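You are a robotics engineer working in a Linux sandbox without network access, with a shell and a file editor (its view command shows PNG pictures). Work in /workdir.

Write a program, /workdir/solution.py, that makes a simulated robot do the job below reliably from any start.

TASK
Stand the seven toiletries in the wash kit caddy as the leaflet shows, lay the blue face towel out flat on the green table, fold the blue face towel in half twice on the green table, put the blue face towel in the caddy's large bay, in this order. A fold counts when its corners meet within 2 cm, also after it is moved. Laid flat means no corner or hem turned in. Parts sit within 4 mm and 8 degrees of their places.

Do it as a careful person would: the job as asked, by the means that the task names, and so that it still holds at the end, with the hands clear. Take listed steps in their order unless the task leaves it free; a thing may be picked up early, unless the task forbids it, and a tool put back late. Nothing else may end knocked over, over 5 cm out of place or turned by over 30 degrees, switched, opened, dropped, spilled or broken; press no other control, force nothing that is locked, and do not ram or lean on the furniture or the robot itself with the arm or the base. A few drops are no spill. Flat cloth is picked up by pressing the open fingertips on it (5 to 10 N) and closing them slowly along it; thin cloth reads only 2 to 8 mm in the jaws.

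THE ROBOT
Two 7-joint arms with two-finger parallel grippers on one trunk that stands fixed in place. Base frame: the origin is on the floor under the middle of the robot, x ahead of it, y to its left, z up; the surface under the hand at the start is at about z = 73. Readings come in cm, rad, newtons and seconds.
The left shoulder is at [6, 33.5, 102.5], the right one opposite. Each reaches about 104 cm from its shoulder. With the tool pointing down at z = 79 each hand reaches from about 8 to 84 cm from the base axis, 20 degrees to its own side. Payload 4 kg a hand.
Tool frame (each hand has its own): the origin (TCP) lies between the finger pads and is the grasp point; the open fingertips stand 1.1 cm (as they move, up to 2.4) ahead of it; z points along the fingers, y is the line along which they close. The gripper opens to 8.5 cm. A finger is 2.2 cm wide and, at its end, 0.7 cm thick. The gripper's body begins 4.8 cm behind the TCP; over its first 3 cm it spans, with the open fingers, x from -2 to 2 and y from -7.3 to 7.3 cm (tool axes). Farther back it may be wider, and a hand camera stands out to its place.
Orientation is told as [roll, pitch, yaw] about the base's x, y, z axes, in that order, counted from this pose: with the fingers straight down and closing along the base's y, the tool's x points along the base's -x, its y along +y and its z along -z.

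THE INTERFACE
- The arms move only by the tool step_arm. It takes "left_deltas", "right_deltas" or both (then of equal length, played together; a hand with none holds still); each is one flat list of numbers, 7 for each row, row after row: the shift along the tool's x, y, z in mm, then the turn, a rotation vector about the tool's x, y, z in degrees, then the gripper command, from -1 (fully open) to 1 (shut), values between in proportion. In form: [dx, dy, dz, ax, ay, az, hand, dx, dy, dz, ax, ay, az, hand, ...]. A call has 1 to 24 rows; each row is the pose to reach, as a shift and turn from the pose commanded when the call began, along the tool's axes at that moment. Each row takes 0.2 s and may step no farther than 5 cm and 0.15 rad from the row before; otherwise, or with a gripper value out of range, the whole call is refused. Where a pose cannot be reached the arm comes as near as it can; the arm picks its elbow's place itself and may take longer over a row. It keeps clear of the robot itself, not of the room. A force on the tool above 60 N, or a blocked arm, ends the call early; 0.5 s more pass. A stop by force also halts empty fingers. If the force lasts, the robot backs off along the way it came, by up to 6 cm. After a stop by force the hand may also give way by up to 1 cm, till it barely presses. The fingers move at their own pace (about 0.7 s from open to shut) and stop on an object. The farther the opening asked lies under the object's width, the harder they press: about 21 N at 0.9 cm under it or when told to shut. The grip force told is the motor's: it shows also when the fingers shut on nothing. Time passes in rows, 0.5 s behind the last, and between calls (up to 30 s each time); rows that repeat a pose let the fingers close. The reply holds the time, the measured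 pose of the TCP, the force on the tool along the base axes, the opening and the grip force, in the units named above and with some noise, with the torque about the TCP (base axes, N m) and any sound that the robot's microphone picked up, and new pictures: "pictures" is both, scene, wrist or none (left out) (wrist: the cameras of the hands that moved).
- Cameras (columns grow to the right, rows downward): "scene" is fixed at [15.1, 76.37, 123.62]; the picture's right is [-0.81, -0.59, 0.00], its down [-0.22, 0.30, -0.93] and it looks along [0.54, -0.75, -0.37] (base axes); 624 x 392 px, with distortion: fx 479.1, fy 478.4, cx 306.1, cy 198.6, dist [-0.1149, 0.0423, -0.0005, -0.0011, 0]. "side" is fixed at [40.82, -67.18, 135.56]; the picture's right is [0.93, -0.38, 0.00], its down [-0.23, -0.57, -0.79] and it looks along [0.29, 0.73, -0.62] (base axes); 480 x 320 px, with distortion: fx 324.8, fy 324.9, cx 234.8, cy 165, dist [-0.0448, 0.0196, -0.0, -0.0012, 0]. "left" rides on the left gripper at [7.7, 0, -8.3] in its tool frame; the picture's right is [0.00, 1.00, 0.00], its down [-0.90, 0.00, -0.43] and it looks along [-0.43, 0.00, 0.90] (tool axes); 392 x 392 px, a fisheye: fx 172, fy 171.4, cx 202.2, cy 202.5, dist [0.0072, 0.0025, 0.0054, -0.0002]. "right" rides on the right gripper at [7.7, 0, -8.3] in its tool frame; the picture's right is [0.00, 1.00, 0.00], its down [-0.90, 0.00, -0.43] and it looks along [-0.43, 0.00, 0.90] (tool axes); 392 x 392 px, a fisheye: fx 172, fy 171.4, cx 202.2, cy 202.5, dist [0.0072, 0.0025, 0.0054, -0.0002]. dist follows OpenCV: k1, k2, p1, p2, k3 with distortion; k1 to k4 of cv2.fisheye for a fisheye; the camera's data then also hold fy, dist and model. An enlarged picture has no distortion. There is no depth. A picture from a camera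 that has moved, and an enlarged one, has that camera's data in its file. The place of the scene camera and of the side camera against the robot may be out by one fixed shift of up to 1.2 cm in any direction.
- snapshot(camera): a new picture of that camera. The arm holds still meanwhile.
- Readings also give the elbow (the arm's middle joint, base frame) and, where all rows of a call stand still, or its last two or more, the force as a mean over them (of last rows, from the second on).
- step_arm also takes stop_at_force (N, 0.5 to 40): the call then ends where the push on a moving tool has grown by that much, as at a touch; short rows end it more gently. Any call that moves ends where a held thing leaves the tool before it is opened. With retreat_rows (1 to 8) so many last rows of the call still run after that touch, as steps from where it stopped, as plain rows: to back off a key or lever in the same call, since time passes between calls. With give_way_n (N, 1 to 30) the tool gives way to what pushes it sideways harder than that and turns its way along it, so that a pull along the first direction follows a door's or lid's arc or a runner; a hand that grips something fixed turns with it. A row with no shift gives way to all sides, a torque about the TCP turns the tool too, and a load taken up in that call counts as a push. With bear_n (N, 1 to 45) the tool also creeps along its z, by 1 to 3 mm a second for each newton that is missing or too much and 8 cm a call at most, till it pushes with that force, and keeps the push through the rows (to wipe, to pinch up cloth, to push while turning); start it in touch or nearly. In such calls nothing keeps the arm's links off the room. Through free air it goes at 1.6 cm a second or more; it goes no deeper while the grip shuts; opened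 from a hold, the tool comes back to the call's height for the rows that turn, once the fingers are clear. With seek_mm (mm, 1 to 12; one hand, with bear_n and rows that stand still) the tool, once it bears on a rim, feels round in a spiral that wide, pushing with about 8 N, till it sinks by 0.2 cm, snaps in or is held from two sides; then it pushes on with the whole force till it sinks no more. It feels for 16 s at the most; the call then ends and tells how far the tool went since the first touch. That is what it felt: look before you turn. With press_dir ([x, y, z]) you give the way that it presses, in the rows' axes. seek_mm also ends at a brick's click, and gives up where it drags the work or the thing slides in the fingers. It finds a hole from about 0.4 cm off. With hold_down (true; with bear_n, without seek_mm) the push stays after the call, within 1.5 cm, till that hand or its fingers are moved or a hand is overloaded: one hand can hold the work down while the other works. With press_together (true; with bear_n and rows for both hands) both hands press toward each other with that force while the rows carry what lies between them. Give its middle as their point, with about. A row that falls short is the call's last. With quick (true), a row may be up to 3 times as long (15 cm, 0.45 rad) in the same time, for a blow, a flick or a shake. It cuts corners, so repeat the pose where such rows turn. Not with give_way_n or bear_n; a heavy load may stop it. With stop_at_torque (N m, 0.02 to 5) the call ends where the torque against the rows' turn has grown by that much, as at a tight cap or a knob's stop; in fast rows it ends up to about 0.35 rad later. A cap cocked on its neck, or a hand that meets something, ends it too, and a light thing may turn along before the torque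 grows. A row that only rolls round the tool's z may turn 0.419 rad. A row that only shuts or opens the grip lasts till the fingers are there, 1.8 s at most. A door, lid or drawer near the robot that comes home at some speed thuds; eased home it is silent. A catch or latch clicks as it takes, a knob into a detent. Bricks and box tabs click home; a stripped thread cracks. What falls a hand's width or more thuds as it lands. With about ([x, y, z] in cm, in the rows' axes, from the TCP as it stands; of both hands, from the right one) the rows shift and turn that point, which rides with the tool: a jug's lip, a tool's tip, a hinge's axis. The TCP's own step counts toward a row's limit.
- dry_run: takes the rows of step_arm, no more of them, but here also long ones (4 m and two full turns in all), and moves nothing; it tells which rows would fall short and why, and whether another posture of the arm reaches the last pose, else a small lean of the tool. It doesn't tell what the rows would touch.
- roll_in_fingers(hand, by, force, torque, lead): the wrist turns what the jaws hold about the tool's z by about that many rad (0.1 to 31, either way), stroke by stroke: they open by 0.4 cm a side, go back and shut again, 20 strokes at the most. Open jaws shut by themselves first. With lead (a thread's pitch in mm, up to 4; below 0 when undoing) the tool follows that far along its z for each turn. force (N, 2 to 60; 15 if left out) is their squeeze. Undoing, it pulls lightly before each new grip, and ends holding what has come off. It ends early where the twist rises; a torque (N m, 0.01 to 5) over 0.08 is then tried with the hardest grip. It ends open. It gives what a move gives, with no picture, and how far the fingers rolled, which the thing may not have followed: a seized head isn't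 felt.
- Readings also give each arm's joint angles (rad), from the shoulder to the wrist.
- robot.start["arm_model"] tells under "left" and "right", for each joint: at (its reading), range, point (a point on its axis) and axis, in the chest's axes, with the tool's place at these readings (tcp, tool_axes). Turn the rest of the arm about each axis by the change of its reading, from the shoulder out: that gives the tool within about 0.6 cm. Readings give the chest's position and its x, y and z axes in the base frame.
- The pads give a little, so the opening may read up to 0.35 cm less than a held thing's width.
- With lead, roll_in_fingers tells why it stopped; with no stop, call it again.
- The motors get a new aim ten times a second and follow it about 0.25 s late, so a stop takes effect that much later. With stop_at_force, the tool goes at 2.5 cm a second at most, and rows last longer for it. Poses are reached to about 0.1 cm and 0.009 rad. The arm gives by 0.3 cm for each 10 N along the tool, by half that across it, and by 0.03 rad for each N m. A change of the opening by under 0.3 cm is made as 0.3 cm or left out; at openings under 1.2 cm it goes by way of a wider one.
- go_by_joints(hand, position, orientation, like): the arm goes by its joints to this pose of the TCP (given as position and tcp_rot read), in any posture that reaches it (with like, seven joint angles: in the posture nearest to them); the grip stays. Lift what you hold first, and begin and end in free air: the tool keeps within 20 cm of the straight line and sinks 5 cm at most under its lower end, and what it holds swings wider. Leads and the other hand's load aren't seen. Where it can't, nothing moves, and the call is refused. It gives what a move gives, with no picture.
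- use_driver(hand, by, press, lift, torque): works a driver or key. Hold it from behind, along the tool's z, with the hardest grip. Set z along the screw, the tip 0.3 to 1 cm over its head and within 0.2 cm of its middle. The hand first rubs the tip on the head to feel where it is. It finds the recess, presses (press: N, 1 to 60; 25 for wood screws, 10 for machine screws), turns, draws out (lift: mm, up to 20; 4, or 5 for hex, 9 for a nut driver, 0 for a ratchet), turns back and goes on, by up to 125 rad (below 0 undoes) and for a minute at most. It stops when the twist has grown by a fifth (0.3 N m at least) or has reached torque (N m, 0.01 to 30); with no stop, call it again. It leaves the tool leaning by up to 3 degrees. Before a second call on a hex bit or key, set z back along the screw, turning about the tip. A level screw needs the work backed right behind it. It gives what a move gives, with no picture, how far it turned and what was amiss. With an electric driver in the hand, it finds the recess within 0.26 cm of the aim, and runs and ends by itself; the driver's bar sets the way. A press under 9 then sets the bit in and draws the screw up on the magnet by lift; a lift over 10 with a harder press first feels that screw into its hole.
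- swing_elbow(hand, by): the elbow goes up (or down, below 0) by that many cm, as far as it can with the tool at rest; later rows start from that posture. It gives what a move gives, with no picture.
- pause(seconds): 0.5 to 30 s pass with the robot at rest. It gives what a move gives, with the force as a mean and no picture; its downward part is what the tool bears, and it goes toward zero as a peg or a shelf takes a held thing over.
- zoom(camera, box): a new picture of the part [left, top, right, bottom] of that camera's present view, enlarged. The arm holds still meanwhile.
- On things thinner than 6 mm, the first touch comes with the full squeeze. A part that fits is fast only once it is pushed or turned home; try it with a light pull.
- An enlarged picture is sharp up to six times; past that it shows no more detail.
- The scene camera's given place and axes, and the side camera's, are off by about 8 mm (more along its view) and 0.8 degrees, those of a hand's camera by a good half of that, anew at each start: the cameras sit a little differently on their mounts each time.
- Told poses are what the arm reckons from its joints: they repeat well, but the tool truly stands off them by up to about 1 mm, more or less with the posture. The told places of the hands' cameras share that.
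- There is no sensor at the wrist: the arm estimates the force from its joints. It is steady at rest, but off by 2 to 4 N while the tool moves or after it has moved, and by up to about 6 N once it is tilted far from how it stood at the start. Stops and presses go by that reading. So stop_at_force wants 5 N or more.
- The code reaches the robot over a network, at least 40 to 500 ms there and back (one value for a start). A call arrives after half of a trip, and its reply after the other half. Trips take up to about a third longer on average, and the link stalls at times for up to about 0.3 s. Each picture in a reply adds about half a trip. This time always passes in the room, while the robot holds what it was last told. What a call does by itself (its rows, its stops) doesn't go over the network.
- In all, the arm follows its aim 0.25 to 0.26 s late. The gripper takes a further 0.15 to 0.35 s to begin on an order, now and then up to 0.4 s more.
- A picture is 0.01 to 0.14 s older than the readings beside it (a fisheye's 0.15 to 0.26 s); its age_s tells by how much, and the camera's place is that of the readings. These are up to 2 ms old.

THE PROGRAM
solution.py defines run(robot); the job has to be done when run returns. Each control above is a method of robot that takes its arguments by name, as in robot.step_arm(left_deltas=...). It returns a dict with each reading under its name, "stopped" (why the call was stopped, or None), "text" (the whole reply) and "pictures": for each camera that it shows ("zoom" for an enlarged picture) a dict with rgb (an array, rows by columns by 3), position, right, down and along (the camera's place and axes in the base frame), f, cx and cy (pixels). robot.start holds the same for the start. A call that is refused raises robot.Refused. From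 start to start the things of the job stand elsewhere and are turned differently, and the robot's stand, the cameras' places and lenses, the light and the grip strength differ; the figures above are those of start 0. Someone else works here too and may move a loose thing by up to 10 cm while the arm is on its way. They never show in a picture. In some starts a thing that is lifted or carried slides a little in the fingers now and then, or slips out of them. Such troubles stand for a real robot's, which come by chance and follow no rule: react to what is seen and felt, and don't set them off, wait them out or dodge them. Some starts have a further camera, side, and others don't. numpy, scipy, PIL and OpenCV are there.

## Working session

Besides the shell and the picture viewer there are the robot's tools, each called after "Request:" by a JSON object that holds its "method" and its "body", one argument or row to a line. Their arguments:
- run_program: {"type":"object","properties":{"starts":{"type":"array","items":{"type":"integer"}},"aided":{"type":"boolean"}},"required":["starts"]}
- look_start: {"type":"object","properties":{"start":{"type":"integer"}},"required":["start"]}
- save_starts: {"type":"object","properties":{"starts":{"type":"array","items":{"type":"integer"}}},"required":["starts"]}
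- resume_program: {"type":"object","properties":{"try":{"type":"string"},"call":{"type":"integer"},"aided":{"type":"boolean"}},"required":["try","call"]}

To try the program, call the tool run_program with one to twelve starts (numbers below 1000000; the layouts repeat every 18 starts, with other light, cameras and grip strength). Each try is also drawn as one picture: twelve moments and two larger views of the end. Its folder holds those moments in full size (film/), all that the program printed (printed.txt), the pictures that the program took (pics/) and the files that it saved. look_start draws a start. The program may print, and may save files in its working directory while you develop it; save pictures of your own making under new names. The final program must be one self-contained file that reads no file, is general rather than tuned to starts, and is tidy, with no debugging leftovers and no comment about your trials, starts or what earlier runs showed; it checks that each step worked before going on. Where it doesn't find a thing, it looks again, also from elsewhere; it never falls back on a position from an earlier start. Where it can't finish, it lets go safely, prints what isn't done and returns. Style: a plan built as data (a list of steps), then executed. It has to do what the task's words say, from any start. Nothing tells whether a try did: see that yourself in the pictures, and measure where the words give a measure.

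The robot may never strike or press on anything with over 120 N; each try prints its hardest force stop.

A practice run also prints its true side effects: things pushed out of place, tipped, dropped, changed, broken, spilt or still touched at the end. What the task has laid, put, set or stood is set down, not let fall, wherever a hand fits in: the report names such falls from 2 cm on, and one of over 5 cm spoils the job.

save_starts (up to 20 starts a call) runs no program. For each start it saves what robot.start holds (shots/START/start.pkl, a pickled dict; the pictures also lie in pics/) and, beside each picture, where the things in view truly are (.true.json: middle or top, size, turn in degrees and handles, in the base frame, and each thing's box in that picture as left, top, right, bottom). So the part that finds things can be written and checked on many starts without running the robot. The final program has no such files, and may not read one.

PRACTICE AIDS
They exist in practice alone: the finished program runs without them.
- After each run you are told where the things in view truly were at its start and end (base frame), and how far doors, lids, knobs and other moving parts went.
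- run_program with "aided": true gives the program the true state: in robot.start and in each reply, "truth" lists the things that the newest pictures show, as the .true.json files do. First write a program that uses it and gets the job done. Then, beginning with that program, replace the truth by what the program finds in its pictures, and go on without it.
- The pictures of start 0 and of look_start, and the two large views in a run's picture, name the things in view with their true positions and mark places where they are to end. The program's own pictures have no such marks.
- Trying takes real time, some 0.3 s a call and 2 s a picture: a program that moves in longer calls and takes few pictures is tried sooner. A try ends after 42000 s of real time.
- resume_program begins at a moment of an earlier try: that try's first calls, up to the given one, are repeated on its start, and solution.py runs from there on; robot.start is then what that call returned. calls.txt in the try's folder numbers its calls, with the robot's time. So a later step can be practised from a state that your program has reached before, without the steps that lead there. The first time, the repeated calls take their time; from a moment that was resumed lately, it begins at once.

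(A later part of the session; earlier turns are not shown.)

```bash
cd /workdir && cat dev/p3_*.py
```

```text
# ---------------------------------------------------------------- the things of the job

TABLE = 73.0
FLOOR = TABLE + 0.4
RIM = TABLE + 2.4
CAP = 1.4
CADDY_SIZE = (28.2, 19.8)
BAY_MIDDLE, BAY_SIZE = (4.8, 0.0), (17.4, 18.6)
TABLE_GREEN = np.array([0.76, 1.0, 0.89])
COLOURS = {  # hue, how far it may differ, least saturation
    "green": (140, 22, 0.45), "pink": (322, 22, 0.18), "blue": (217, 11, 0.55), "orange": (32, 16, 0.45),
    "purple": (260, 24, 0.25), "red": (2, 16, 0.42), "towel": (200, 14, 0.38), "table": (152, 26, 0.17)}


class Toiletry:
    """A bottle or a box. Its own axes: x along its width, z up from the middle of its foot."""

    def __init__(self, name, colour, size, socket):
        self.name, self.colour, self.size, self.socket = name, colour, np.array(size), socket
        self.height = size[2]
        self.round = name.endswith("bottle")
        self.top_colour = "white" if self.round else colour
        self.foot, self.axes = None, np.eye(3)
        self.likely, self.patches, self.stowed = [], [], False

    def is_lying(self):
        return self.axes[2, 2] < 0.5

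    def middle(self):
        return self.foot + self.axes[:, 2] * self.height / 2

    def level_side(self):
        """Which of its own x and y lies level, when it has fallen over."""
        return int(np.abs(self.axes[2, :2]).argmin())

    def lying_width(self):
        return self.size[0 if self.round else self.level_side()]

    def section(self, z, scale=1.0, play=0.0):
        if self.round:
            return ring([0.0, 0.0, z], scale * self.size[0] / 2 + play)
        return rectangle([0.0, 0.0, z], scale * self.size[:2] + 2 * play)

    def top(self):
        return self.section(self.height, 0.745) if self.round else self.section(self.height, play=-0.02)

    def outline(self, eye):
        """Its clear edges, seen from a point above and beside it, in its own axes."""
        def facing(section):
            return ((eye - section[:, 0]) * np.cross(section[:, 1], UP)).sum(1) > 0

        base, front = self.section(0.03), facing(self.section(0.0))
        edges = [self.top(), base[front], base[front]]
        if self.round:
            edges.append(self.section(self.height - CAP, 0.75)[front])
        for index in np.flatnonzero(front != np.roll(front, 1)):
            low = (base[index - 1, 0] + base[index, 0]) / 2
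            if not self.round:
                low[:2] = np.sign(low[:2]) * self.size[:2] / 2
            edges.append(stroke(low, low + UP * (self.height - 3.0), 12))
        return np.vstack(edges)

    def face(self, eye):
        """Points all over the side that is turned toward a point, in its own axes."""
        across, z = (grid.ravel() for grid in np.meshgrid(np.linspace(-1, 1, 17), np.arange(0.25, self.height - 0.3, 0.1)))
        if self.round:
            radius = self.size[0] / 2 * np.interp(self.height - z, [CAP, CAP + 0.5, CAP + 1.3], [0.74, 0.88, 1.0])
            return np.vstack([radius * heading(angle_of(eye) + 0.85 * across), z]).T
        front = np.eye(2)[np.abs(eye[:2]).argmax()] * np.sign(eye[:2])
        return np.column_stack([(front + 0.8 * np.outer(across, left_of(front))) * self.size[:2] / 2, z])

    def hull(self):
        """Points all round it, where it now is."""
        rounds = [self.section(z)[:, 0] for z in np.linspace(0.0, self.height, 7)]
        if not self.round:
            rounds.append(block([0, 0, self.height / 2], self.size / 2))
        return np.vstack(rounds) @ self.axes.T + self.foot

    def stand(self, xy, yaw=0.0, z=TABLE):
        self.foot, self.axes = np.array([xy[0], xy[1], z]), turned([0.0, 0.0, yaw])

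    def lying_at(self, xy, yaw, z, side):
        """Its foot and axes when it lies at a place with its top toward yaw."""
        along = np.append(heading(yaw), 0.0)
        axes = np.column_stack([UP, np.cross(along, UP), along] if side else [np.cross(UP, along), UP, along])
        return np.append(xy, z + self.size[1 - side] / 2) - along * self.height / 2, axes


def leaflet():
    """The toiletries in the leaflet's order, each with its socket in the caddy's axes."""
    return [Toiletry("shampoo bottle", "green", (2.8, 2.8, 8.8), (-6.9, 6.6)),
            Toiletry("cologne bottle", "pink", (2.8, 2.8, 8.8), (-6.9, 2.1)),
            Toiletry("mouthwash bottle", "blue", (3.3, 3.3, 7.8), (-6.9, -2.4)),
            Toiletry("lotion bottle", "orange", (2.4, 2.4, 8.0), (-6.9, -6.8)),
            Toiletry("soap box", "purple", (5.0, 2.2, 7.2), (-12.1, 5.6)),
            Toiletry("talc box", "white", (3.8, 2.2, 7.6), (-12.1, -6.0)),
            Toiletry("toothpaste box", "red", (3.0, 2.4, 10.5), (-12.1, -0.6))]


class Caddy:
    """Its own axes: x from the sockets toward the large bay, the origin in its middle."""

    def __init__(self, toiletries):
        self.toiletries = toiletries
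        self.place, self.known = np.zeros(3), False

    def set_at(self, place):
        """Notes a new place for it and for what stands in it."""
        self.place, self.known = place, True
        for thing in self.toiletries:
            if thing.stowed:
                thing.stand(self.at(thing.socket), place[2] + np.pi / 2, FLOOR)

    def at(self, spot, z=RIM):
        return np.append(self.place[:2] + turned([0, 0, self.place[2]])[:2, :2] @ spot, z)

    def own(self, points):
        return (np.asarray(points)[..., :2] - self.place[:2]) @ turned([0, 0, self.place[2]])[:2, :2]

    def covers(self, points, margin=0.0):
        return (np.abs(self.own(points)) < np.array(CADDY_SIZE) / 2 + margin).all(-1)

    def in_bay(self, points, margin=0.0):
        return (np.abs(self.own(points) - BAY_MIDDLE) < np.array(BAY_SIZE) / 2 + margin).all(-1)

    def levels(self, xy):
        """The heights at which a thing might rest there."""
        return [FLOOR] if self.in_bay(xy) else [RIM, FLOOR] if self.covers(xy) else [TABLE]

    def hull(self):
        """Points all over its deck and the tops of its walls."""
        spots = lattice(np.array(CADDY_SIZE) / 96, (48, 48))
        spots = spots[(np.abs(spots - BAY_MIDDLE) > np.array(BAY_SIZE) / 2 - 0.1).any(1)]
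        return spots[::3] @ turned([0, 0, self.place[2]]).T[:2] + self.at((0.0, 0.0))

    def sockets(self, toiletries):
        return [reverse(placed(thing.section(0.0, play=0.09), [*thing.socket, 0.0], turned([0, 0, np.pi / 2])))
                for thing in toiletries]

    def edges(self):
        """The rims of the empty sockets and of the deck round them."""
        near, far, half = -CADDY_SIZE[0] / 2, BAY_MIDDLE[0] - BAY_SIZE[0] / 2, CADDY_SIZE[1] / 2
        deck = rectangle([(near + far) / 2, 0.0, 0.0], (far - near, 2 * half), 16, 1.0)
        return np.vstack([deck, *self.sockets(thing for thing in self.toiletries if not thing.stowed)])

    def laid(self, outline, place=None):
        x, y, yaw = self.place if place is None else place
        return placed(outline, [x, y, RIM], turned([0.0, 0.0, yaw]))

    def stencil(self, yaw, cell):
        """How the caddy looks from above: light, with darker sockets, on a dark ground."""
        half = int(19 / cell)
        image = np.zeros((2 * half + 1,) * 2, np.float32)
        shapes = [(rectangle([0, 0, 0], CADDY_SIZE, spare=0.0), 1.0),
                  *((socket, 0.0) for socket in self.sockets(self.toiletries))]
        for outline, value in shapes:
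            cells = self.laid(outline, (0.0, 0.0, yaw))[:, 0, 1::-1] / cell + half
            cv2.fillPoly(image, [np.int32(np.round(cells * 16))], value, shift=4)
        return image


class Chart:
    """A level grid of places, rows along x and columns along y."""

    def __init__(self, low, high, cell):
        self.low, self.cell = np.array(low, float), cell
        self.xy = np.dstack(np.meshgrid(*(np.arange(a, b, cell) for a, b in zip(low, high)), indexing="ij"))

    def at(self, z):
        return np.dstack([self.xy, np.full(self.xy.shape[:2], z)])

    def paint(self, view, z, image=None):
        """What a view shows on this grid at a height, and where it shows anything."""
        points = self.at(z)
        pixels, local = view.project(points), (points - view.place) @ view.axes
        above_fingers = local[..., 1] < 0.16 * local[..., 2]
        return view.sample(pixels, image), view.shows(pixels) & above_fingers

    def blurred(self, image, radius):
        return cv2.GaussianBlur(np.float32(image), (0, 0), radius / self.cell)

    def grown(self, mask, by):
        """The mask, grown or (below 0) shrunk by so much."""
        if by < 0:
            return ~self.grown(~mask, -by)
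        return cv2.distanceTransform(np.uint8(~mask), cv2.DIST_L2, 5) * self.cell <= by

    def value(self, image, xy):
        """The image's values at places."""
        return ndimage.map_coordinates(np.float32(image), np.moveaxis((xy - self.low) / self.cell, -1, 0), order=1)

    def peaks(self, scores, count, apart):
        scores = scores.copy()
        for _ in range(count):
            index = np.unravel_index(scores.argmax(), scores.shape)
            yield self.xy[index], float(scores[index])
            scores[np.linalg.norm(self.xy - self.xy[index], axis=2) < apart] = -np.inf


class Palette:
    """Tells colours apart, with the camera's cast taken out by the green of the table."""

    def __init__(self, table_colour=TABLE_GREEN):
        self.gain = np.float32(TABLE_GREEN * table_colour[1] / table_colour)

    def match(self, view, colour):
        """An image that tells, from 0 to 1, where the view has that colour."""
        rgb = cv2.GaussianBlur(np.float32(view.rgb), (0, 0), 0.6)
        burnt_out = np.clip((rgb.min(2, keepdims=True) - 215) / 30, 0, 1)
        rgb = rgb * (self.gain + burnt_out * (1 - self.gain)) / 255
        hue, saturation, value = np.moveaxis(cv2.cvtColor(rgb, cv2.COLOR_RGB2HSV), -1, 0)
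        if colour == "white":
            bright = np.clip(1.1 * np.median(value), 0.3, 0.45)
            return np.clip((0.2 - saturation) / 0.06, 0, 1) * np.clip((value - bright) / 0.12, 0, 1)
        middle, width, least = COLOURS[colour]
        return (np.clip(3 - 3 * np.abs(wrapped(hue - middle, 360)) / (1.2 * width), 0, 1)
                * np.clip((saturation - least) / 0.1 + 0.5, 0, 1) * (value > 0.12))


def spot_caddy(caddy, view):
    """The caddy's rough place in a wide picture, and how well it matches."""
    chart = Chart((10, -75), (105, 45), 0.3)
    colours, seen = chart.paint(view, RIM)
    light = colours.min(2)
    light = np.where(seen, light, np.median(light[seen])).astype(np.float32)
    light = chart.blurred(light, 0.2) - 0.8 * chart.blurred(light, 2.5)
    best = (-1.0, None)
    for yaw in np.arange(-np.pi, np.pi, 0.04):
        stencil = caddy.stencil(yaw, chart.cell)
        stencil = chart.blurred(stencil, 0.2) - 0.8 * chart.blurred(stencil, 2.5)
        _, score, _, (column, row) = cv2.minMaxLoc(cv2.matchTemplate(light, stencil, cv2.TM_CCOEFF_NORMED))
        if score > best[0]:
            best = (score, np.append(chart.xy[row + len(stencil) // 2, column + len(stencil) // 2], yaw))
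    return best[1], best[0]


def standing_scores(thing, views, chart, palette):
    """For each place, how much the views look as if the thing stood there."""
    tops, bodies, shadows, counts = [], [], [], []
    radius = 0.37 * thing.size[0] if thing.round else 0.5 * thing.size[1]
    for view in views:
        colour = palette.match(view, thing.colour)
        top, seen = chart.paint(view, TABLE + thing.height, palette.match(view, thing.top_colour))
        tops.append(seen * (chart.blurred(top, 0.6 * radius) - 0.7 * chart.blurred(top, 1.2 * thing.size[0])))
        column = [chart.paint(view, TABLE + z, colour)[0] for z in np.linspace(1, thing.height - 1.5, 4)]
        bodies.append(seen * chart.blurred(np.mean(column, 0), 0.5 * thing.size[1]))
        shadows.append(np.where(seen, top, 1.0))
        counts.append(seen)
    count = np.maximum(np.sum(counts, 0), 1.5)
    common = chart.blurred(np.min(shadows, 0) * np.any(counts, 0), 1.2)
    around = np.max([np.roll(common, np.round(5.5 * heading(angle) / chart.cell).astype(int), (0, 1))
                     for angle in np.arange(0, 2 * np.pi, 0.5)], 0)
    return np.maximum(np.sum(tops, 0) / count, 0) * np.sqrt(np.sum(bodies, 0) / count) * (1 - 0.85 * around)


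def colour_scores(thing, views, chart, palette):
    """For each place, how much the views agree that the thing's colour lies there."""
    colours, seen = zip(*(chart.paint(view, TABLE + 1.8, palette.match(view, thing.colour)) for view in views))
    return chart.blurred(np.sum(np.multiply(colours, seen), 0) / np.maximum(np.sum(seen, 0), 1.5), 1.0)


def edges_in(chart, view, z, width):
    """From 0 to 1, where on a chart a view shows steps of colour."""
    colours = chart.blurred(chart.paint(view, z)[0], chart.cell)
    slope = np.linalg.norm(np.gradient(colours, axis=(0, 1)), axis=(0, 3))
    return chart.blurred(np.minimum(slope, 8.0) / 8.0, width)


def best_placing(chart, border, yaws, rate):
    """Tries all places and yaws of a figure. rate(mean) scores them by mean(image, the figure's points).

    Returns the best x, y and yaw, and all that `rate` gives there; its first item is the score.
    """
    half, best = int(border / chart.cell), None
    rows, columns = np.array(chart.xy.shape[:2]) - 2 * half
    for yaw in yaws:
        def mean(image, points):
            cells = np.round(points[:, :2] @ turned([0, 0, yaw])[:2, :2].T / chart.cell).astype(int) + half
            return np.mean([image[a:a + rows, b:b + columns] for a, b in cells], 0)

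        rated = np.array(rate(mean))
        row, column = np.unravel_index(rated[0].argmax(), (rows, columns))
        if best is None or rated[0, row, column] > best[1][0]:
            best = np.append(chart.xy[row + half, column + half], yaw), rated[:, row, column]
    return best


def fit_lying(thing, view, palette, xy, z, search):
    """Fits the thing, fallen over, near a place. Returns its foot and axes either way round, or None."""
    chart, fits = Chart(xy - search - 6.5, xy + search + 6.5, 0.12), []
    for side in (0,) if thing.round else (0, 1):
        top = z + (thing.size[0] / 2 if thing.round else thing.size[1 - side])
        edges, colour = edges_in(chart, view, top, 0.14), chart.paint(view, top, palette.match(view, thing.colour))[0]
        size = np.array([thing.height - CAP * thing.round, thing.size[side]])
        border, outer = (rectangle(np.zeros(3), size + more, 7, 0.4)[:, 0] for more in (0.0, 1.1))

        def rate(mean):
            sides = [mean(edges, points) for points in np.split(border, 4)]
            inside = mean(colour, border * [0.8, 0.6, 0.0])
            contrast = np.min(sides, 0) if thing.colour == "white" else inside - mean(colour, outer)
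            return np.mean(sides, 0) + inside + contrast, np.mean(sides, 0), inside, contrast

        found, rated = best_placing(chart, 6.5, np.arange(0, np.pi, 0.05), rate)
        log('fit_lying',thing.name,side,found,rated)  #DBG
        if (rated[1:] > [0.4, 0.5, 0.33]).all():
            fits.append((rated[0], found, side))
    if not fits:
        return None
    _, (*xy, yaw), side = max(fits, key=lambda fit: fit[0])
    return [thing.lying_at(xy + heading(way) * CAP / 2 * thing.round, way, z, side) for way in (yaw, yaw + np.pi)]


def right_way_round(thing, view, way):
    """How much a view shows a bottle's white cap, or the dark band at a box's foot, where a pose has it."""
    foot, axes = way
    toward_eye = np.sign((view.place - foot) @ axes[:, 1])

    def light(channel, low, high, half_width, depth):
        points = [(x, toward_eye * depth, z)
                  for x in np.linspace(-half_width, half_width, 9) for z in np.linspace(low, high, 5)]
        return np.log(np.median(channel(view.sample(view.project(np.array(points) @ axes.T + foot)), 1)) + 10)

    if thing.round:
        return light(np.min, thing.height - 1.1, thing.height - 0.3, 0.2 * thing.size[0], 0.37 * thing.size[0])
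    face = 0.42 * thing.size[0], thing.size[1] / 2
    return light(np.max, 2.1, 2.9, *face) - light(np.max, 0.25, 0.9, *face)


def fit_standing(thing, view, palette, xy, z=TABLE, search=2.5):
    """Fits the thing's top near a place. Returns x, y and yaw, or None if it does not stand there."""
    chart = Chart(np.array(xy) - search - 4, np.array(xy) + search + 4, 0.06)
    edges, rim = edges_in(chart, view, z + thing.height, 0.08), thing.top()[:, 0]
    lid = chart.paint(view, z + thing.height, palette.match(view, thing.top_colour))[0]
    rough, _ = best_placing(chart, 4.0, [0.0] if thing.round else np.arange(0, np.pi, 0.06),
                            lambda mean: [mean(edges, rim) + mean(lid - edges, 0.8 * rim) - 0.3 * mean(lid, 1.25 * rim)])
    found, share = fit_outlines(
        lambda p: [(view, placed(thing.top(), [p[0], p[1], z], turned([0, 0, p[2]])))],
        rough, (0.2, 0.12), spread=(1, 1, 0.01 if thing.round else 1))
    log('fit_standing',thing.name,found,round(share,2))  #DBG
    fits = share > (0.45 if thing.round else 0.6)
    return found if fits and shows_colours(thing, view, palette, [*found[:2], z], found[2]) else None


def shows_colours(thing, view, palette, foot, yaw):
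    """Whether the view has the thing's colours where it would stand."""
    def share(points, colour):
        return view.sample(view.project(points @ turned([0, 0, yaw]).T + foot), palette.match(view, colour)).mean()

    body = np.vstack([thing.section(thing.height - depth, 0.93)[:, 0] for depth in (2.7, 4.0)])
    log('colours',round(share(thing.top()[:, 0] * [0.7, 0.7, 1], thing.top_colour),2),round(share(body, thing.colour),2))  #DBG
    return (share(thing.top()[:, 0] * [0.7, 0.7, 1], thing.top_colour) > 0.65
            and (not thing.round or share(body, thing.colour) > 0.06))


def still_stands(thing, view, palette):
    """Whether a close view shows the thing's top where it was measured."""
    top = placed(thing.top(), thing.foot, thing.axes)
    _, share = fit_outlines(lambda p: [(view, placed(top, [*p, 0.0], np.eye(3)))], (0, 0), (0.3, 0.12), spread=(1, 1))
    inside = (top[:, 0] + top[:, 0].mean(0)) / 2
    log('still',round(share,2),view.sample(view.project(inside), palette.match(view, "table")).mean())  #DBG
    return share > 0.45 and view.sample(view.project(inside), palette.match(view, "table")).mean() < 0.6


def fit_gripped(thing, view):
    """The foot of a thing that stands between the closed fingers, as the hand's camera sees it."""
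    outline = placed(thing.outline((view.place - thing.foot) @ thing.axes), thing.foot, thing.axes)
    shifts = lattice((0.02, 0.02, 0.0), (15, 15, 0))
    scores = sharpness(view, outline, outline[:, 0] + shifts[:, None])
    return thing.foot + shifts[np.argmax(scores - 0.25 * np.linalg.norm(shifts, axis=1))]


def print_of(view, points):
    """The fine pattern, such as lettering, that a view shows at the points; scaled to unit length."""
    scale = np.linalg.norm(points.reshape(-1, 3)[0] - view.place) / view.focal[0]
    image = np.sqrt(np.float32(view.rgb)).mean(2)
    image = cv2.GaussianBlur(image, (0, 0), 0.04 / scale) - cv2.GaussianBlur(image, (0, 0), 0.13 / scale)
    values = np.tanh(view.sample(view.project(points), image) / 0.5)
    return values / np.linalg.norm(values, axis=-1, keepdims=True)
```

```bash
cd /workdir && sed -n 1,300p dev/p4_*.py
```

```text
# ---------------------------------------------------------------- looking round

PARKED = make_pose((35.0, 52.0), 103.0, 0.9)


class Job:
    """The robot and what it knows of the things."""

    def __init__(self, robot):
        self.body = Body(robot)
        self.left, self.right = (self.body.arms[hand] for hand in HANDS)
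        self.toiletries = leaflet()
        self.caddy = Caddy(self.toiletries)
        self.palettes = {hand: Palette() for hand in HANDS}
        self.hold = self.towel = self.work_place = None
        self.tries, self.last_way = Counter(), 1.0

    def rise(self, hand, z):
        arm = self.body.arms[hand]
        if arm.pose[2] < z - 0.5:
            self.body.move({hand: arm.in_reach(make_pose(arm.pose, z, arm.pose[5]))}, within=2.0)

    def go(self, hand, pose, near=None, opening=None):
        """Takes an empty hand to a pose high over the table."""
        arm = self.body.arms[hand]
        pose = arm.in_reach(arm.unwound(pose, near))
        self.rise(hand, min(pose[2], TABLE + 20))
        if abs(pose[5] - arm.pose[5]) > 1.7 or arm.is_twisted():
            self.rise(hand, TABLE + 22)
            self.body.swing(hand, arm.in_reach(make_pose(pose, max(pose[2], TABLE + 22), pose[5])))
        self.body.move({hand: pose}, opening)

    def park(self, hand):
        arm = self.body.arms[hand]
        self.rise(hand, PARKED[2] - 6)
        self.body.swing(hand, arm.unwound(PARKED * [1, arm.side, 1, 1, 1, arm.side], near=0.0))

    def others(self, thing=None):
        return [other.hull() for other in self.toiletries if other is not thing and other.foot is not None]

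    def view_from(self, place, yaw, points, hand="right"):
        self.go(hand, self.body.camera_over(hand, place, yaw))
        return self.body.look(hand, points)


def calibrate(job, hand, eyes):
    """Fits the caddy and the true mount of a hand's camera to several views; tells whether they fit."""
    caddy, body = job.caddy, job.body
    deck = caddy.laid(caddy.edges())[:, 0]
    views = [job.view_from(deck.mean(0) + offset, yaw, np.vstack([deck + 2 * UP, deck - 2 * UP]), hand)
             for offset, yaw in eyes]
    caddy_spread = (9, 9, 1) if hand == "right" else (0.01, 0.01, 0.0003)
    values, share = fit_outlines(
        lambda p: [(View(view.picture, p[3:]), caddy.laid(caddy.edges(), p[:3])) for view in views],
        np.r_[caddy.place, np.zeros(6)], (1.2, 0.8, 0.6, 0.4, 0.25, 0.15),
        spread=(*caddy_spread, 0.5, 0.5, 0.5, 0.01, 0.01, 0.01))
    log('calib',hand,values[:6],np.degrees(values[6:]),share)  #DBG
    if share < 0.6:
        return False
    caddy.set_at(values[:3])
    body.camera_error[hand] = values[3:]
    chart = Chart(caddy.place[:2] - 25, caddy.place[:2] + 25, 0.5)
    colours, seen = chart.paint(views[0], TABLE)
    beside = seen & caddy.covers(chart.xy, 6.0) & ~caddy.covers(chart.xy, 2.5)
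    greenish = beside & (colours[..., 1] > 1.1 * colours[..., 0]) & (colours[..., 1] > 0.95 * colours[..., 2])
    job.palettes[hand] = Palette(np.median(colours[greenish], 0))
    return True


def caddy_sightings(job):
    """Looks for the caddy from one place after another, and notes its rough place each time it shows."""
    for place in ((50, -22, 116), (44, -42, 114), (48, 4, 114), (36, -16, 118)):
        view = job.view_from(place, -1.0, block([place[0] + 8, place[1], TABLE], [28, 28, 0]))
        found, score = spot_caddy(job.caddy, view)
        log('spot',found,score)  #DBG
        if score > 0.25:
            job.caddy.set_at(found)
            job.caddy.known = False
            yield found


def find_caddy(job):
    """Finds the caddy with the right hand's camera."""
    job.park("left")
    eyes = [((-7, 16, 40), -1.2), ((-7, -14, 40), -1.2), ((0, 0, 21), -1.2), ((0, 0, 30), -2.8), ((0, 0, 21), -4.4)]
    if not any(calibrate(job, "right", eyes) for _ in caddy_sightings(job)):
        raise Trouble("the caddy was not found")


def match_cameras(job):
    """Brings the left hand's camera into line with the right one."""
    job.park("right")
    matched = calibrate(job, "left", [((0, 20, 36), 3.1), ((0, 8, 32), 4.2), ((0, 12, 22), 3.1), ((0, 6, 28), 1.9)])
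    job.park("left")
    if not matched:
        refind_caddy(job)
        raise Trouble("the left hand's camera did not see the caddy in its place")


def follow_caddy(job, view, reaches=(0.3, 0.15)):
    """Refits the caddy in a view of the right hand; tells whether nothing speaks against its place."""
    caddy, arm = job.caddy, job.right
    gripper = [block([0, 0, -low - 2], [front, half, 2]) @ arm.axes.T + arm.pose[:3]
               for _, front, half, low in gripper_parts(arm.opening)[:3]]
    edges = caddy.edges()
    points = caddy.laid(edges)[:, 0]
    edges = edges[view.shows(view.project(points), 8) & ~view.hides(job.others() + gripper, points)]
    if len(edges) < 6:
        return True
    spread = reaches[0] * np.array([0.33, 0.33, 0.007]) * (1.0 if len(edges) >= 30 else 0.2)
    place, share = fit_outlines(lambda p: [(view, caddy.laid(edges, p))], caddy.place, reaches, spread)
    log('caddy',place-caddy.place,round(share,2),len(edges))  #DBG
    if share > 0.45:
        caddy.set_at(place)
    return share > 0.35 or len(edges) < 30


def refind_caddy(job):
    """Measures the caddy anew, and searches for it if it has been moved."""
    def lies_there():
        deck = job.caddy.laid(job.caddy.edges())[:, 0]
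        view = job.view_from(deck.mean(0) + 30 * UP, -1.57, block(deck.mean(0), [9, 13, 0]))
        return follow_caddy(job, view, (1.2, 0.8, 0.5, 0.25, 0.15))

    job.caddy.known = lies_there() or any(lies_there() for _ in caddy_sightings(job))
    if not job.caddy.known:
        raise Trouble("the caddy was not found")


def survey(job, shift):
    """Views of the table round the caddy from three places."""
    views = []
    for offset in ((-14, -14), (-19, 4), (-17, 24)):
        place = job.caddy.place[:2] + offset + shift
        place[0] = np.clip(place[0], 36, 54)
        views.append(job.view_from([*place, TABLE + 41], -1.57, block([place[0] + 4, place[1], RIM], [27, 23, 0])))
    return views


def find_toiletries(job, shift):
    """Notes for each toiletry that is not stowed where it is likely to stand, and where its colour shows."""
    views, caddy, palette = survey(job, shift), job.caddy, job.palettes["right"]
    chart = Chart(caddy.place[:2] - [46, 34], caddy.place[:2] + [15, 54], 0.25)
    beside_caddy = ~caddy.covers(chart.xy, 0.5)
    free = beside_caddy.copy()
    for thing in sorted(job.toiletries, key=lambda thing: thing.colour == "white"):
        if thing.stowed:
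            continue
        peaks = list(chart.peaks(standing_scores(thing, views, chart, palette) * free, 3, 4.5))
        log('peaks',thing.name,np.array([[*p,s] for p,s in peaks]).ravel())  #DBG
        thing.likely = [xy for xy, score in peaks if score > max(0.05, 0.3 * peaks[0][1])]
        if thing.foot is not None:
            near = np.linalg.norm(chart.xy - thing.foot[:2], axis=2) < 25
            scores = colour_scores(thing, views, chart, palette) * near * (beside_caddy | (thing.colour != "white"))
            thing.patches = [xy for xy, score in chart.peaks(scores, 2, 7.0) if score > 0.2]
        if thing.likely:
            thing.stand(thing.likely[0])
            free &= np.linalg.norm(chart.xy - thing.likely[0], axis=2) > 2.4


def look_down_on(job, thing, xy, z):
    """Measures a standing thing from straight above; tells whether it is there."""
    eye = [*xy, max(z + thing.height + 17, TABLE + 26)]
    view = job.view_from(eye, job.right.pose[5], block([*xy, z + thing.height], [4.5, 4.5, 0.5]))
    found = fit_standing(thing, view, job.palettes["right"], xy, z)
    if found is not None:
        thing.stand(found[:2], found[2], z)
    return found is not None


def look_round(job, thing, xy):
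    """Searches round a place for a thing that stands or has fallen over; tells whether it is there."""
    def view_of(spot, half, aside=0.0):
        return job.view_from([*(spot + aside), TABLE + 30], job.right.pose[5], block([*spot, RIM], [half, half, 1]))

    caddy, palette, view = job.caddy, job.palettes["right"], view_of(xy, 14)
    for z in (FLOOR, RIM) if caddy.covers(xy, 5.0) else (TABLE,):
        found = fit_standing(thing, view, palette, xy, z, search=5.0)
        if found is not None and any(look_down_on(job, thing, found[:2], level) for level in caddy.levels(found[:2])):
            return True
    for search in (7.0, 2.0):
        ways = fit_lying(thing, view, palette, xy, caddy.levels(xy)[0], search)
        if ways is None:
            return False
        thing.foot, thing.axes = ways[0]
        xy, sideways = thing.middle()[:2], thing.axes[:2, 1]
        view = view_of(xy, 8.5, 9.0 * sideways * -np.sign(sideways[0]) * (search < 7.0))
    log('way round',[round(float(right_way_round(thing, view, w)),2) for w in ways])  #DBG
    thing.foot, thing.axes = max(ways, key=partial(right_way_round, thing, view))
    lying_log(thing)  #DBG
    return True


def locate(job, thing):
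    """Measures where the thing stands or lies, first where it is thought to be."""
    for shift in (None, (0, 0), (7, 9), (-6, -9)):
        if shift is not None:
            find_toiletries(job, shift)
        if (any(look_down_on(job, thing, xy, TABLE) for xy in thing.likely)
                or any(look_round(job, thing, xy) for xy in thing.patches)):
            thing.likely, thing.patches = [], [thing.middle()[:2]]
            return
    raise Trouble(f"the {thing.name} was not found")


# ---------------------------------------------------------------- holding a toiletry

def gripper_parts(opening):
    """Fingers, knuckles, body, camera and wrist: from and to along the tool's x, half width, lowest point."""
    return [(-1.1, 1.1, opening / 2 + 1.3, -2.4), (-1.7, 1.7, opening / 2 + 3.3, 1.7),
            (-2.0, 2.0, max(7.0, opening / 2 + 4.0), 3.5), (2.0, 10.5, 3.0, 6.5), (-4.5, 4.5, 4.5, 10.0)]


def room_for(poses, parts, bodies):
    """The least gap between the parts, at any of the poses or above them, and the bodies."""
    points, gap = np.vstack([np.zeros((1, 3)), *bodies]), 9.0
    for pose in poses:
        x, y, z = ((points - pose[:3]) @ axes_of(pose)).T
        for back, front, half, low in parts:
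            beyond = np.maximum([np.maximum(back - x, x - front), np.abs(y) - half, low + z], 0)
            gap = min(gap, np.sqrt((beyond ** 2).sum(0).min()))
    return gap


def settle(job, pose, within):
    """Nudges the right hand till a point 5 cm beyond its fingers is at its place."""
    arm = job.right
    for _ in range(4):
        miss = arm.pose[:3] + 5 * arm.axes[:, 2] - pose[:3] - 5 * axes_of(pose)[:, 2]
        if np.linalg.norm(miss[:2]) < within and job.body.miss("right", pose) < 0.25:
            break
        job.body.follow({"right": pose}, rows=2)


def take(job, thing, pose, width):
    """Lowers the open fingers round a thing and shuts them just enough to hold it."""
    body, arm = job.body, job.right
    body.follow({"right": pose}, step=0.5, stop_at_force=10)
    if body.miss("right", pose) > 0.6:
        raise Trouble(f"the fingers did not get round the {thing.name}")
    settle(job, pose, 0.06)
    body.grip(["right"], width - 0.6, rows=3)
    if thing.is_lying() and arm.opening < width - 0.4 and width > thing.size[1]:
        width = thing.size[1]
        body.grip(["right"], width - 0.6, rows=3)
    job.hold = Hold(job, thing, max(width, arm.opening))
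    if not width - 0.4 < arm.opening < thing.size[0 if thing.is_lying() or width > thing.size[1] else 1] + 0.3:
        job.hold.release()
        raise Trouble(f"the {thing.name} is not in the fingers")
    return job.hold


class Hold:
    """A toiletry in the right hand: its foot and axes in the tool's axes, and the print on its face."""

    def __init__(self, job, thing, width):
        self.job, self.arm, self.thing, self.width = job, job.right, thing, width
        self.taken_at, self.face, self.pattern = self.arm.pose, None, None
        self.note()

    def note(self):
        self.foot = (self.thing.foot - self.arm.pose[:3]) @ self.arm.axes
        self.axes = self.arm.axes.T @ self.thing.axes

    def study(self):
        """Measures how a standing thing sits in the fingers."""
        view = self.picture()
        if self.in_sight(view):
            self.thing.foot = fit_gripped(self.thing, view)
        self.note()
        self.face = (self.face_in(view) - self.arm.pose[:3]) @ self.arm.axes
        log('gripped',self.foot,self.in_sight(view))  #DBG
        self.check(view)

    def picture(self, also=()):
        hull = self.thing.hull()
        return self.job.body.look("right", [*(hull + (hull - hull.mean(0)) * 0.25), *also])

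    def face_in(self, view):
        thing = self.thing
        return thing.face((view.place - thing.foot) @ thing.axes) @ thing.axes.T + thing.foot

    def in_sight(self, view):
        nearer = [hull for hull in self.job.others(self.thing)
                  if (hull.mean(0) - self.thing.foot) @ self.arm.axes[:, 0] > 1]
        return view.hides(nearer, self.face_in(view)).mean() < 0.15

    def carry_along(self):
        """Brings the thing's noted place up to date with the hand's; returns the height of its lowest point."""
        thing = self.thing
        thing.foot, thing.axes = self.arm.pose[:3] + self.arm.axes @ self.foot, self.arm.axes @ self.axes
        thing.likely, thing.patches = [], [thing.middle()[:2]]
        if self.arm.opening < self.width - 0.4:
            raise Trouble(f"the {thing.name} slipped out of the fingers")
        return thing.hull()[:, 2].min()

    def check(self, view):
        """Notes how far the thing has slid along the pads since its print was first seen."""
```

```bash
cd /workdir && sed -n 300,600p dev/p4_*.py
```

```text
        """Notes how far the thing has slid along the pads since its print was first seen."""
        def slid(points, slides):
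            turns = turned(np.multiply.outer(slides[..., 2], [0.0, 1.0, 0.0]))
            return points @ np.swapaxes(turns, -1, -2) + (slides[..., :2] @ np.eye(3)[[0, 2]])[..., None, :]

        def seen(points):
            return print_of(view, points @ self.arm.axes.T + self.arm.pose[:3])

        if not self.in_sight(view):
            return
        if self.pattern is None:
            self.pattern = seen(self.face)
            return
        best = np.array([0.0, 1.3, 0.0])
        for steps, counts, skip in (((0.12, 0.1, 0.03), (9, 20, 5), 4), ((0.04, 0.04, 0.008), (4, 4, 4), 2),
                                    ((0.015, 0.015, 0.003), (3, 3, 3), 2)):
            slides, pattern = best + lattice(steps, counts), unit(self.pattern[::skip])
            scores = seen(slid(self.face[::skip], slides)) @ pattern
            best = slides[np.argmax(scores - np.abs(slides) @ [0.08, 0.05, 0.8])]
        log('slide',best*[1,1,57.3],round(scores.max(),2),round(seen(self.face[::skip]) @ pattern,2))  #DBG
        if scores.max() > max(0.5, seen(self.face[::skip]) @ pattern + 0.2):
            self.foot, self.face = slid(self.foot[None], best)[0], slid(self.face, best)
            self.axes = turned([0.0, best[2], 0.0]) @ self.axes
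            self.carry_along()
            log('SLID',self.foot)  #DBG

    def pose_to(self, foot, axes, near_yaw):
        """The tool's pose that gives the thing this foot and these axes."""
        tool = axes @ self.axes.T
        return pose_of(foot - tool @ self.foot, tool, near_yaw)

    def pose_for(self, foot, yaw):
        """The tool's pose that stands the thing upright at a place, with the fingers closing as at this yaw."""
        up = self.axes[:, 2]
        across = unit(np.array([0.0, 1.0, 0.0]) - up[1] * up)
        return self.pose_to(foot, turned([0.0, 0.0, yaw]) @ np.array([np.cross(across, up), across, up]) @ self.axes, yaw)

    def move(self, poses, step=2.0):
        stopped = self.job.body.follow({"right": poses}, step=step)
        drop_now(self)  #DBG
        self.carry_along()
        if stopped or self.job.body.miss("right", np.atleast_2d(poses)[-1]) > 1.0:
            raise Trouble(stopped or f"the {self.thing.name} could not be carried")

    def lower(self, z, step, force):
        """Lowers the thing to a height, or till it bears on something; returns the height that it came to."""
        self.job.body.follow({"right": raised(self.arm.pose, z - self.carry_along())}, step=step, stop_at_force=force)
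        return self.carry_along()

    def carry(self, goal, least=RIM + 3.0):
        """Carries the thing, no higher than is needed, to above a pose of the tool."""
        def at_height(pose, z):
            return raised(pose, z - pose[2] - (hull @ axes_of(pose)[2]).min())

        low, others = self.carry_along(), self.job.others(self.thing)
        here, hull = self.arm.pose[:2], (self.thing.hull() - self.arm.pose[:3]) @ self.arm.axes
        parts = gripper_parts(self.width) + [(hull[:, 0].min(), hull[:, 0].max(), self.width / 2, -hull[:, 2].max())]
        detours = sorted(((here + goal[:2]) / 2 + shift for shift in lattice((4.0, 4.0), (4, 4))),
                         key=lambda via: np.linalg.norm(via - here) + np.linalg.norm(via - goal[:2]))
        detours = [via for via in detours
                   if (via > np.minimum(here, goal[:2]) - 0.1).all() and via[0] < max(here[0], goal[0]) + 4]
        for z in np.maximum(least, TABLE + np.array([0.0, 8.6, 10.2, 12.0])):
            start, end = at_height(self.arm.pose, max(z, low)), at_height(goal, z)
            need = 0.8 * min(1.2, room_for([start, end], parts, others))
            for via in detours[:25]:
                middle = np.append(via, (start + end)[2:] / 2)
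                way = [*np.linspace(start, middle, 16), *np.linspace(middle, end, 16)]
                if all(room_for([pose], parts, others) > need for pose in way):
                    log('carry',z,via)  #DBG
                    return self.move([start, middle, end])
        raise Trouble(f"there is no way for the {self.thing.name}")

    def release(self):
        body, arm = self.job.body, self.arm
        body.grip(["right"], self.width + 0.7, rows=2)
        self.job.hold = None
        body.move({"right": arm.in_reach(raised(arm.pose, 6.5), level=True)}, step=1.5)

    def set_down(self):
        """Lowers the thing onto what is under it, and lets go."""
        self.lower(self.job.caddy.levels(self.thing.middle())[-1] - 0.1, 0.3, 9)
        self.release()

    def put_aside(self):
        """Sets the thing down in the large bay, or where it was taken, and lets go in any case."""
        caddy, pose = self.job.caddy, self.arm.pose
        with suppress(Trouble):
            self.carry(np.r_[caddy.at(SPARE_SPOT)[:2], pose[2:]] if caddy.known else self.taken_at, RIM + 4.5)
        try:
            self.set_down()
        except Trouble:
            self.release()


# ---------------------------------------------------------------- setting a fallen toiletry upright

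SPARE_SPOT = (2.5, 0.0)
LOW_LEAN = 0.96


def grip_across(job, thing, shift=np.zeros(3)):
    """The grip from above on a lying thing that has the most room: that room, and its pose."""
    arm, width, along = job.right, thing.lying_width(), thing.axes[:, 2]
    bodies, grips = job.others(thing) + [job.caddy.hull()], []
    for offset, half_turns in itertools.product((0.0, -1.0, 1.0, -2.0, 2.0), (0, 1)):
        tips = make_pose(thing.middle() + shift + offset * along, thing.hull()[:, 2].min() + 0.3,
                         angle_of(along) + np.pi * half_turns)
        tips[3:5] = arm.in_reach(raised(tips, 2.4), level=True)[3:5]
        pose = arm.unwound(tips_at(raised(tips, 1.1 * np.linalg.norm(tips[3:5])), width), -np.pi / 2, slack=0.0)
        room = room_for([pose], gripper_parts(width + 0.6), bodies)
        grips.append((min(room, 0.6) - 0.03 * abs(offset) - 0.01 * abs(arm.last_joint(pose)), room, pose))
    return max(grips, key=lambda grip: grip[0])[1:]


def draw_clear(job, thing):
    """Presses the fingertips on a lying thing and draws it a little way out to where there is more room."""
    body, arm, along = job.body, job.right, thing.axes[:, 2]
    way = max((np.cross(UP, along), np.cross(along, UP), along, -along),
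              key=lambda way: grip_across(job, thing, 1.6 * way)[0])
    tips = make_pose(thing.middle() - 0.8 * way, thing.hull()[:, 2].max(), angle_of(along) + np.pi / 2)
    poses = [arm.unwound(tips_at(shifted(tips, [0, 0, 0, 0, 0, turn]), 1.5), slack=0.0) for turn in (0, np.pi)]
    room, pose = max(((room_for([pose, shifted(pose, 3.2 * way)], gripper_parts(1.5), job.others(thing)), pose)
                      for pose in poses), key=lambda option: option[0])
    if room < 0.1:
        raise Trouble(f"there is no room to take the {thing.name}")
    job.go("right", raised(pose, 12.0), pose[5], 1.5)
    pose = arm.in_reach(pose)
    body.move({"right": raised(pose, 2.0)}, step=2.0)
    body.follow({"right": raised(pose, 0.1)}, step=0.4, stop_at_force=10)
    body.follow({"right": arm.pose}, rows=2, bear_n=6)
    body.follow({"right": shifted(arm.pose, 3.2 * way)}, step=0.3, bear_n=6)
    body.move({"right": arm.in_reach(raised(arm.pose, 10.0))}, step=1.5, within=2.0)


def low_grips(job, thing, foot, axes):
    """A slanted grip near the top of a thing that lies in the bay, and the pose that then stands it there.

    Returns the room for both, and the two poses.
    """
    arm, along, width = job.right, axes[:, 2], thing.lying_width()
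    grip = make_pose(foot + (thing.height - 2.0) * along, FLOOR + 2.7, angle_of(along), lean_toward(-along, LOW_LEAN))
    grip = arm.unwound(grip, -np.pi / 2, slack=0.0)
    stand = make_pose(grip[:3] - 2.0 * along, FLOOR + thing.height - 2.0,
                      grip[5] + np.pi * np.sign(arm.side * arm.last_joint(grip)), lean_toward(-along, np.pi / 2 - LOW_LEAN))
    room = room_for([grip, stand], gripper_parts(width + 1.2), job.others(thing) + [job.caddy.hull()])
    return room - abs(arm.stretch(grip)) - abs(arm.stretch(raised(stand, 4.0))), grip, stand


def lay_in_bay(job, thing):
    """Lays a fallen thing in the large bay, turned so that the slanted grip has room."""
    caddy, arm = job.caddy, job.right
    room, pose = grip_across(job, thing)
    log('across',room,pose)  #DBG
    if room < 0.1:
        return draw_clear(job, thing)
    width = thing.lying_width()
    job.go("right", raised(pose, 12.0), pose[5], width + min(0.6 + room, 2.0))
    job.body.move({"right": raised(pose, 4.5)}, step=2.0)
    hold, options = take(job, thing, pose, width), []
    for spot, yaw in itertools.product(lattice((2.0, 1.5), (2, 1)) + BAY_MIDDLE, (1.6, 1.85, 2.1, 2.35)):
        for top_toward in caddy.place[2] + np.array([yaw, -yaw]):
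            turn = top_toward - angle_of(thing.axes[:, 2])
            axes = turned([0.0, 0.0, turn]) @ thing.axes
            foot = caddy.at(spot, FLOOR + thing.foot[2] - thing.hull()[:, 2].min()) - axes[:, 2] * thing.height / 2
            goal = arm.unwound(hold.pose_to(foot, axes, pose[5] + turn), slack=0.0)
            room = min(low_grips(job, thing, foot, axes)[0],
                       room_for([goal], gripper_parts(width + 1.0), job.others(thing) + [caddy.hull()]))
            stretch = abs(arm.stretch(raised(goal, 9.0)))
            options.append((min(room, 1.5) - stretch - 0.1 * abs(goal[5] - pose[5]), goal))
    log('lay',max(options, key=lambda option: option[0]))  #DBG
    hold.carry(max(options, key=lambda option: option[0])[1], RIM + 1.5)
    hold.set_down()


def set_upright(job, thing):
    """One step toward standing a fallen thing up: out of a tight spot, into the bay, or onto its foot."""
    room, grip, stand = low_grips(job, thing, thing.foot, thing.axes)
    log('low',room,grip,stand)  #DBG
    if room < 0.3 or not job.caddy.in_bay(thing.hull(), 0.3).all():
        return lay_in_bay(job, thing)
    width = thing.lying_width()
    job.go("right", make_pose(grip, TABLE + 22, grip[5]), grip[5], width + 1.4)
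    job.body.move({"right": [raised(grip, 15.0), raised(grip, 4.0)]}, step=2.0)
    hold = take(job, thing, grip, width)
    stand = raised(hold.pose_for(np.append(stand[:2], FLOOR), stand[5]), 3.5)
    hold.move([raised(grip, stand[2] - grip[2]), stand])
    hold.set_down()


# ---------------------------------------------------------------- standing the toiletries in the caddy

def plan_grip(job, thing):
    """The grip with the most room at both ends: its pose, the width held, and the yaw at the socket."""
    arm, caddy, others = job.right, job.caddy, job.others(thing)
    own_yaw = angle_of(thing.axes[:, 0])
    if thing.round:
        ways = [(yaw, thing.size[0], -1.5 * np.pi, 0.0) for yaw in np.arange(-np.pi, np.pi, 0.13)]
    else:
        ways = [(own_yaw + np.pi * k + turn, thing.size[side], end, 0.35 * side)
                for k in (0, 1) for side, turn, end in ((0, np.pi / 2, 0.0), (1, 0.0, -1.5 * np.pi))]
    grips = []
    for yaw, width, end_yaw, cost in ways:
        end_yaw += caddy.place[2]
        for depth in (2.7, 2.0) if thing.round else (2.7, 1.7, 0.7, -0.2):
            pose = arm.unwound(make_pose(thing.foot, thing.foot[2] + thing.height - depth, yaw), end_yaw, slack=0.0)
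            pose = arm.in_reach(pose, level=True)
            lean = turned([0, 0, end_yaw - pose[5]])[:2, :2] @ pose[3:5]
            end = make_pose(caddy.at(thing.socket), FLOOR + thing.height - depth, end_yaw, lean)
            room = min(room_for([pose], gripper_parts(width + 1.0), others + [caddy.hull() - 0.15 * UP]),
                       1.5 * room_for([end], gripper_parts(width + 0.7), others))
            in_sight = room_for([pose], [(2.0, 6.0, 0.5, -1.0)], others) > 0.5
            merit = (min(room, 0.9) + 0.1 * min(room, 2) + 0.1 * depth + 0.15 * in_sight - cost
                     - 0.07 * abs(pose[5] - end_yaw) - 2 * np.linalg.norm(lean))
            if room > 0.1 and arm.stretch(pose) == 0:
                grips.append((merit, pose, width, end_yaw))
    if not grips:
        raise Trouble(f"there is no room to take the {thing.name}")
    log('grip',thing.name,max(grips, key=lambda grip: grip[0]))  #DBG
    return max(grips, key=lambda grip: grip[0])[1:]


def pick(job, thing):
    """Grips a standing toiletry; returns the hold and the yaw for its socket."""
    body, arm = job.body, job.right
    pose, width, end_yaw = plan_grip(job, thing)
    if abs(pose[5] - arm.pose[5]) > 0.7:
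        job.go("right", body.camera_over("right", [*thing.foot[:2], body.camera("right").place[2]], pose[5]), pose[5])
        if not look_down_on(job, thing, thing.foot[:2], thing.foot[2]):
            raise Trouble(f"the {thing.name} has moved")
        pose, width, end_yaw = plan_grip(job, thing)
    hover = raised(pose, thing.foot[2] + thing.height + 3.2 - pose[2])
    body.move({"right": [arm.in_reach(raised(hover, 4.0)), arm.in_reach(hover)]}, width + 1.0)
    view = body.look("right", block(thing.foot + UP * (thing.height - 1), [3.2, 3.2, 2.0]))
    if not still_stands(thing, view, job.palettes["right"]):
        raise Trouble(f"the {thing.name} has moved")
    hold = take(job, thing, pose, width)
    hold.study()
    return hold, end_yaw


def insert(job, hold, yaw):
    """Brings the held thing over its socket, with two looks at both, and slides it in."""
    thing, caddy = hold.thing, job.caddy

    def over_socket(gap):
        return hold.pose_for(caddy.at(thing.socket, RIM + gap), yaw)

    hold.carry(over_socket(0.0))
    for gap in (3.0, 0.7):
        job.body.follow({"right": over_socket(gap)}, step=0.5, stop_at_force=12)
        if hold.carry_along() > RIM + gap + 0.6:
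            raise Trouble(f"the {thing.name} met something above its socket")
        settle(job, over_socket(gap), 0.1)
        view = hold.picture(block(caddy.at(thing.socket), [5.5, 5.5, 0]))
        hold.carry_along()
        hold.check(view)
        if not follow_caddy(job, view):
            caddy.known = False
            raise Trouble("the caddy has moved")
    settle(job, over_socket(0.3), 0.03)
    if hold.lower(RIM - 0.7, 0.15, 7) > RIM - 0.4:
        log('SEEK',thing.foot-caddy.at(thing.socket),job.right.force)  #DBG
        job.body.follow({"right": job.right.pose}, rows=4, bear_n=10, seek_mm=4)
    log('entered',hold.carry_along()-RIM,job.right.force)  #DBG
    if hold.lower(FLOOR - 0.1, 0.3, 9) > FLOOR + 0.9:
        raise Trouble(f"the {thing.name} did not go into its socket")
    hold.release()


def in_socket(job, thing):
    return np.linalg.norm(thing.foot - job.caddy.at(thing.socket, FLOOR)) < 0.4 and not thing.is_lying()


def stand_in_caddy(thing, job):
    if not job.caddy.known:
        refind_caddy(job)
    for _ in range(6):
        locate(job, thing)
        if not thing.is_lying():
            return None if in_socket(job, thing) else insert(job, *pick(job, thing))
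        set_upright(job, thing)
    raise Trouble(f"the {thing.name} could not be set upright")


def is_stowed(thing, job):
    thing.stowed = look_down_on(job, thing, job.caddy.at(thing.socket)[:2], FLOOR) and in_socket(job, thing)
    log('stowed',thing.name,thing.stowed)  #DBG
    return thing.stowed
```

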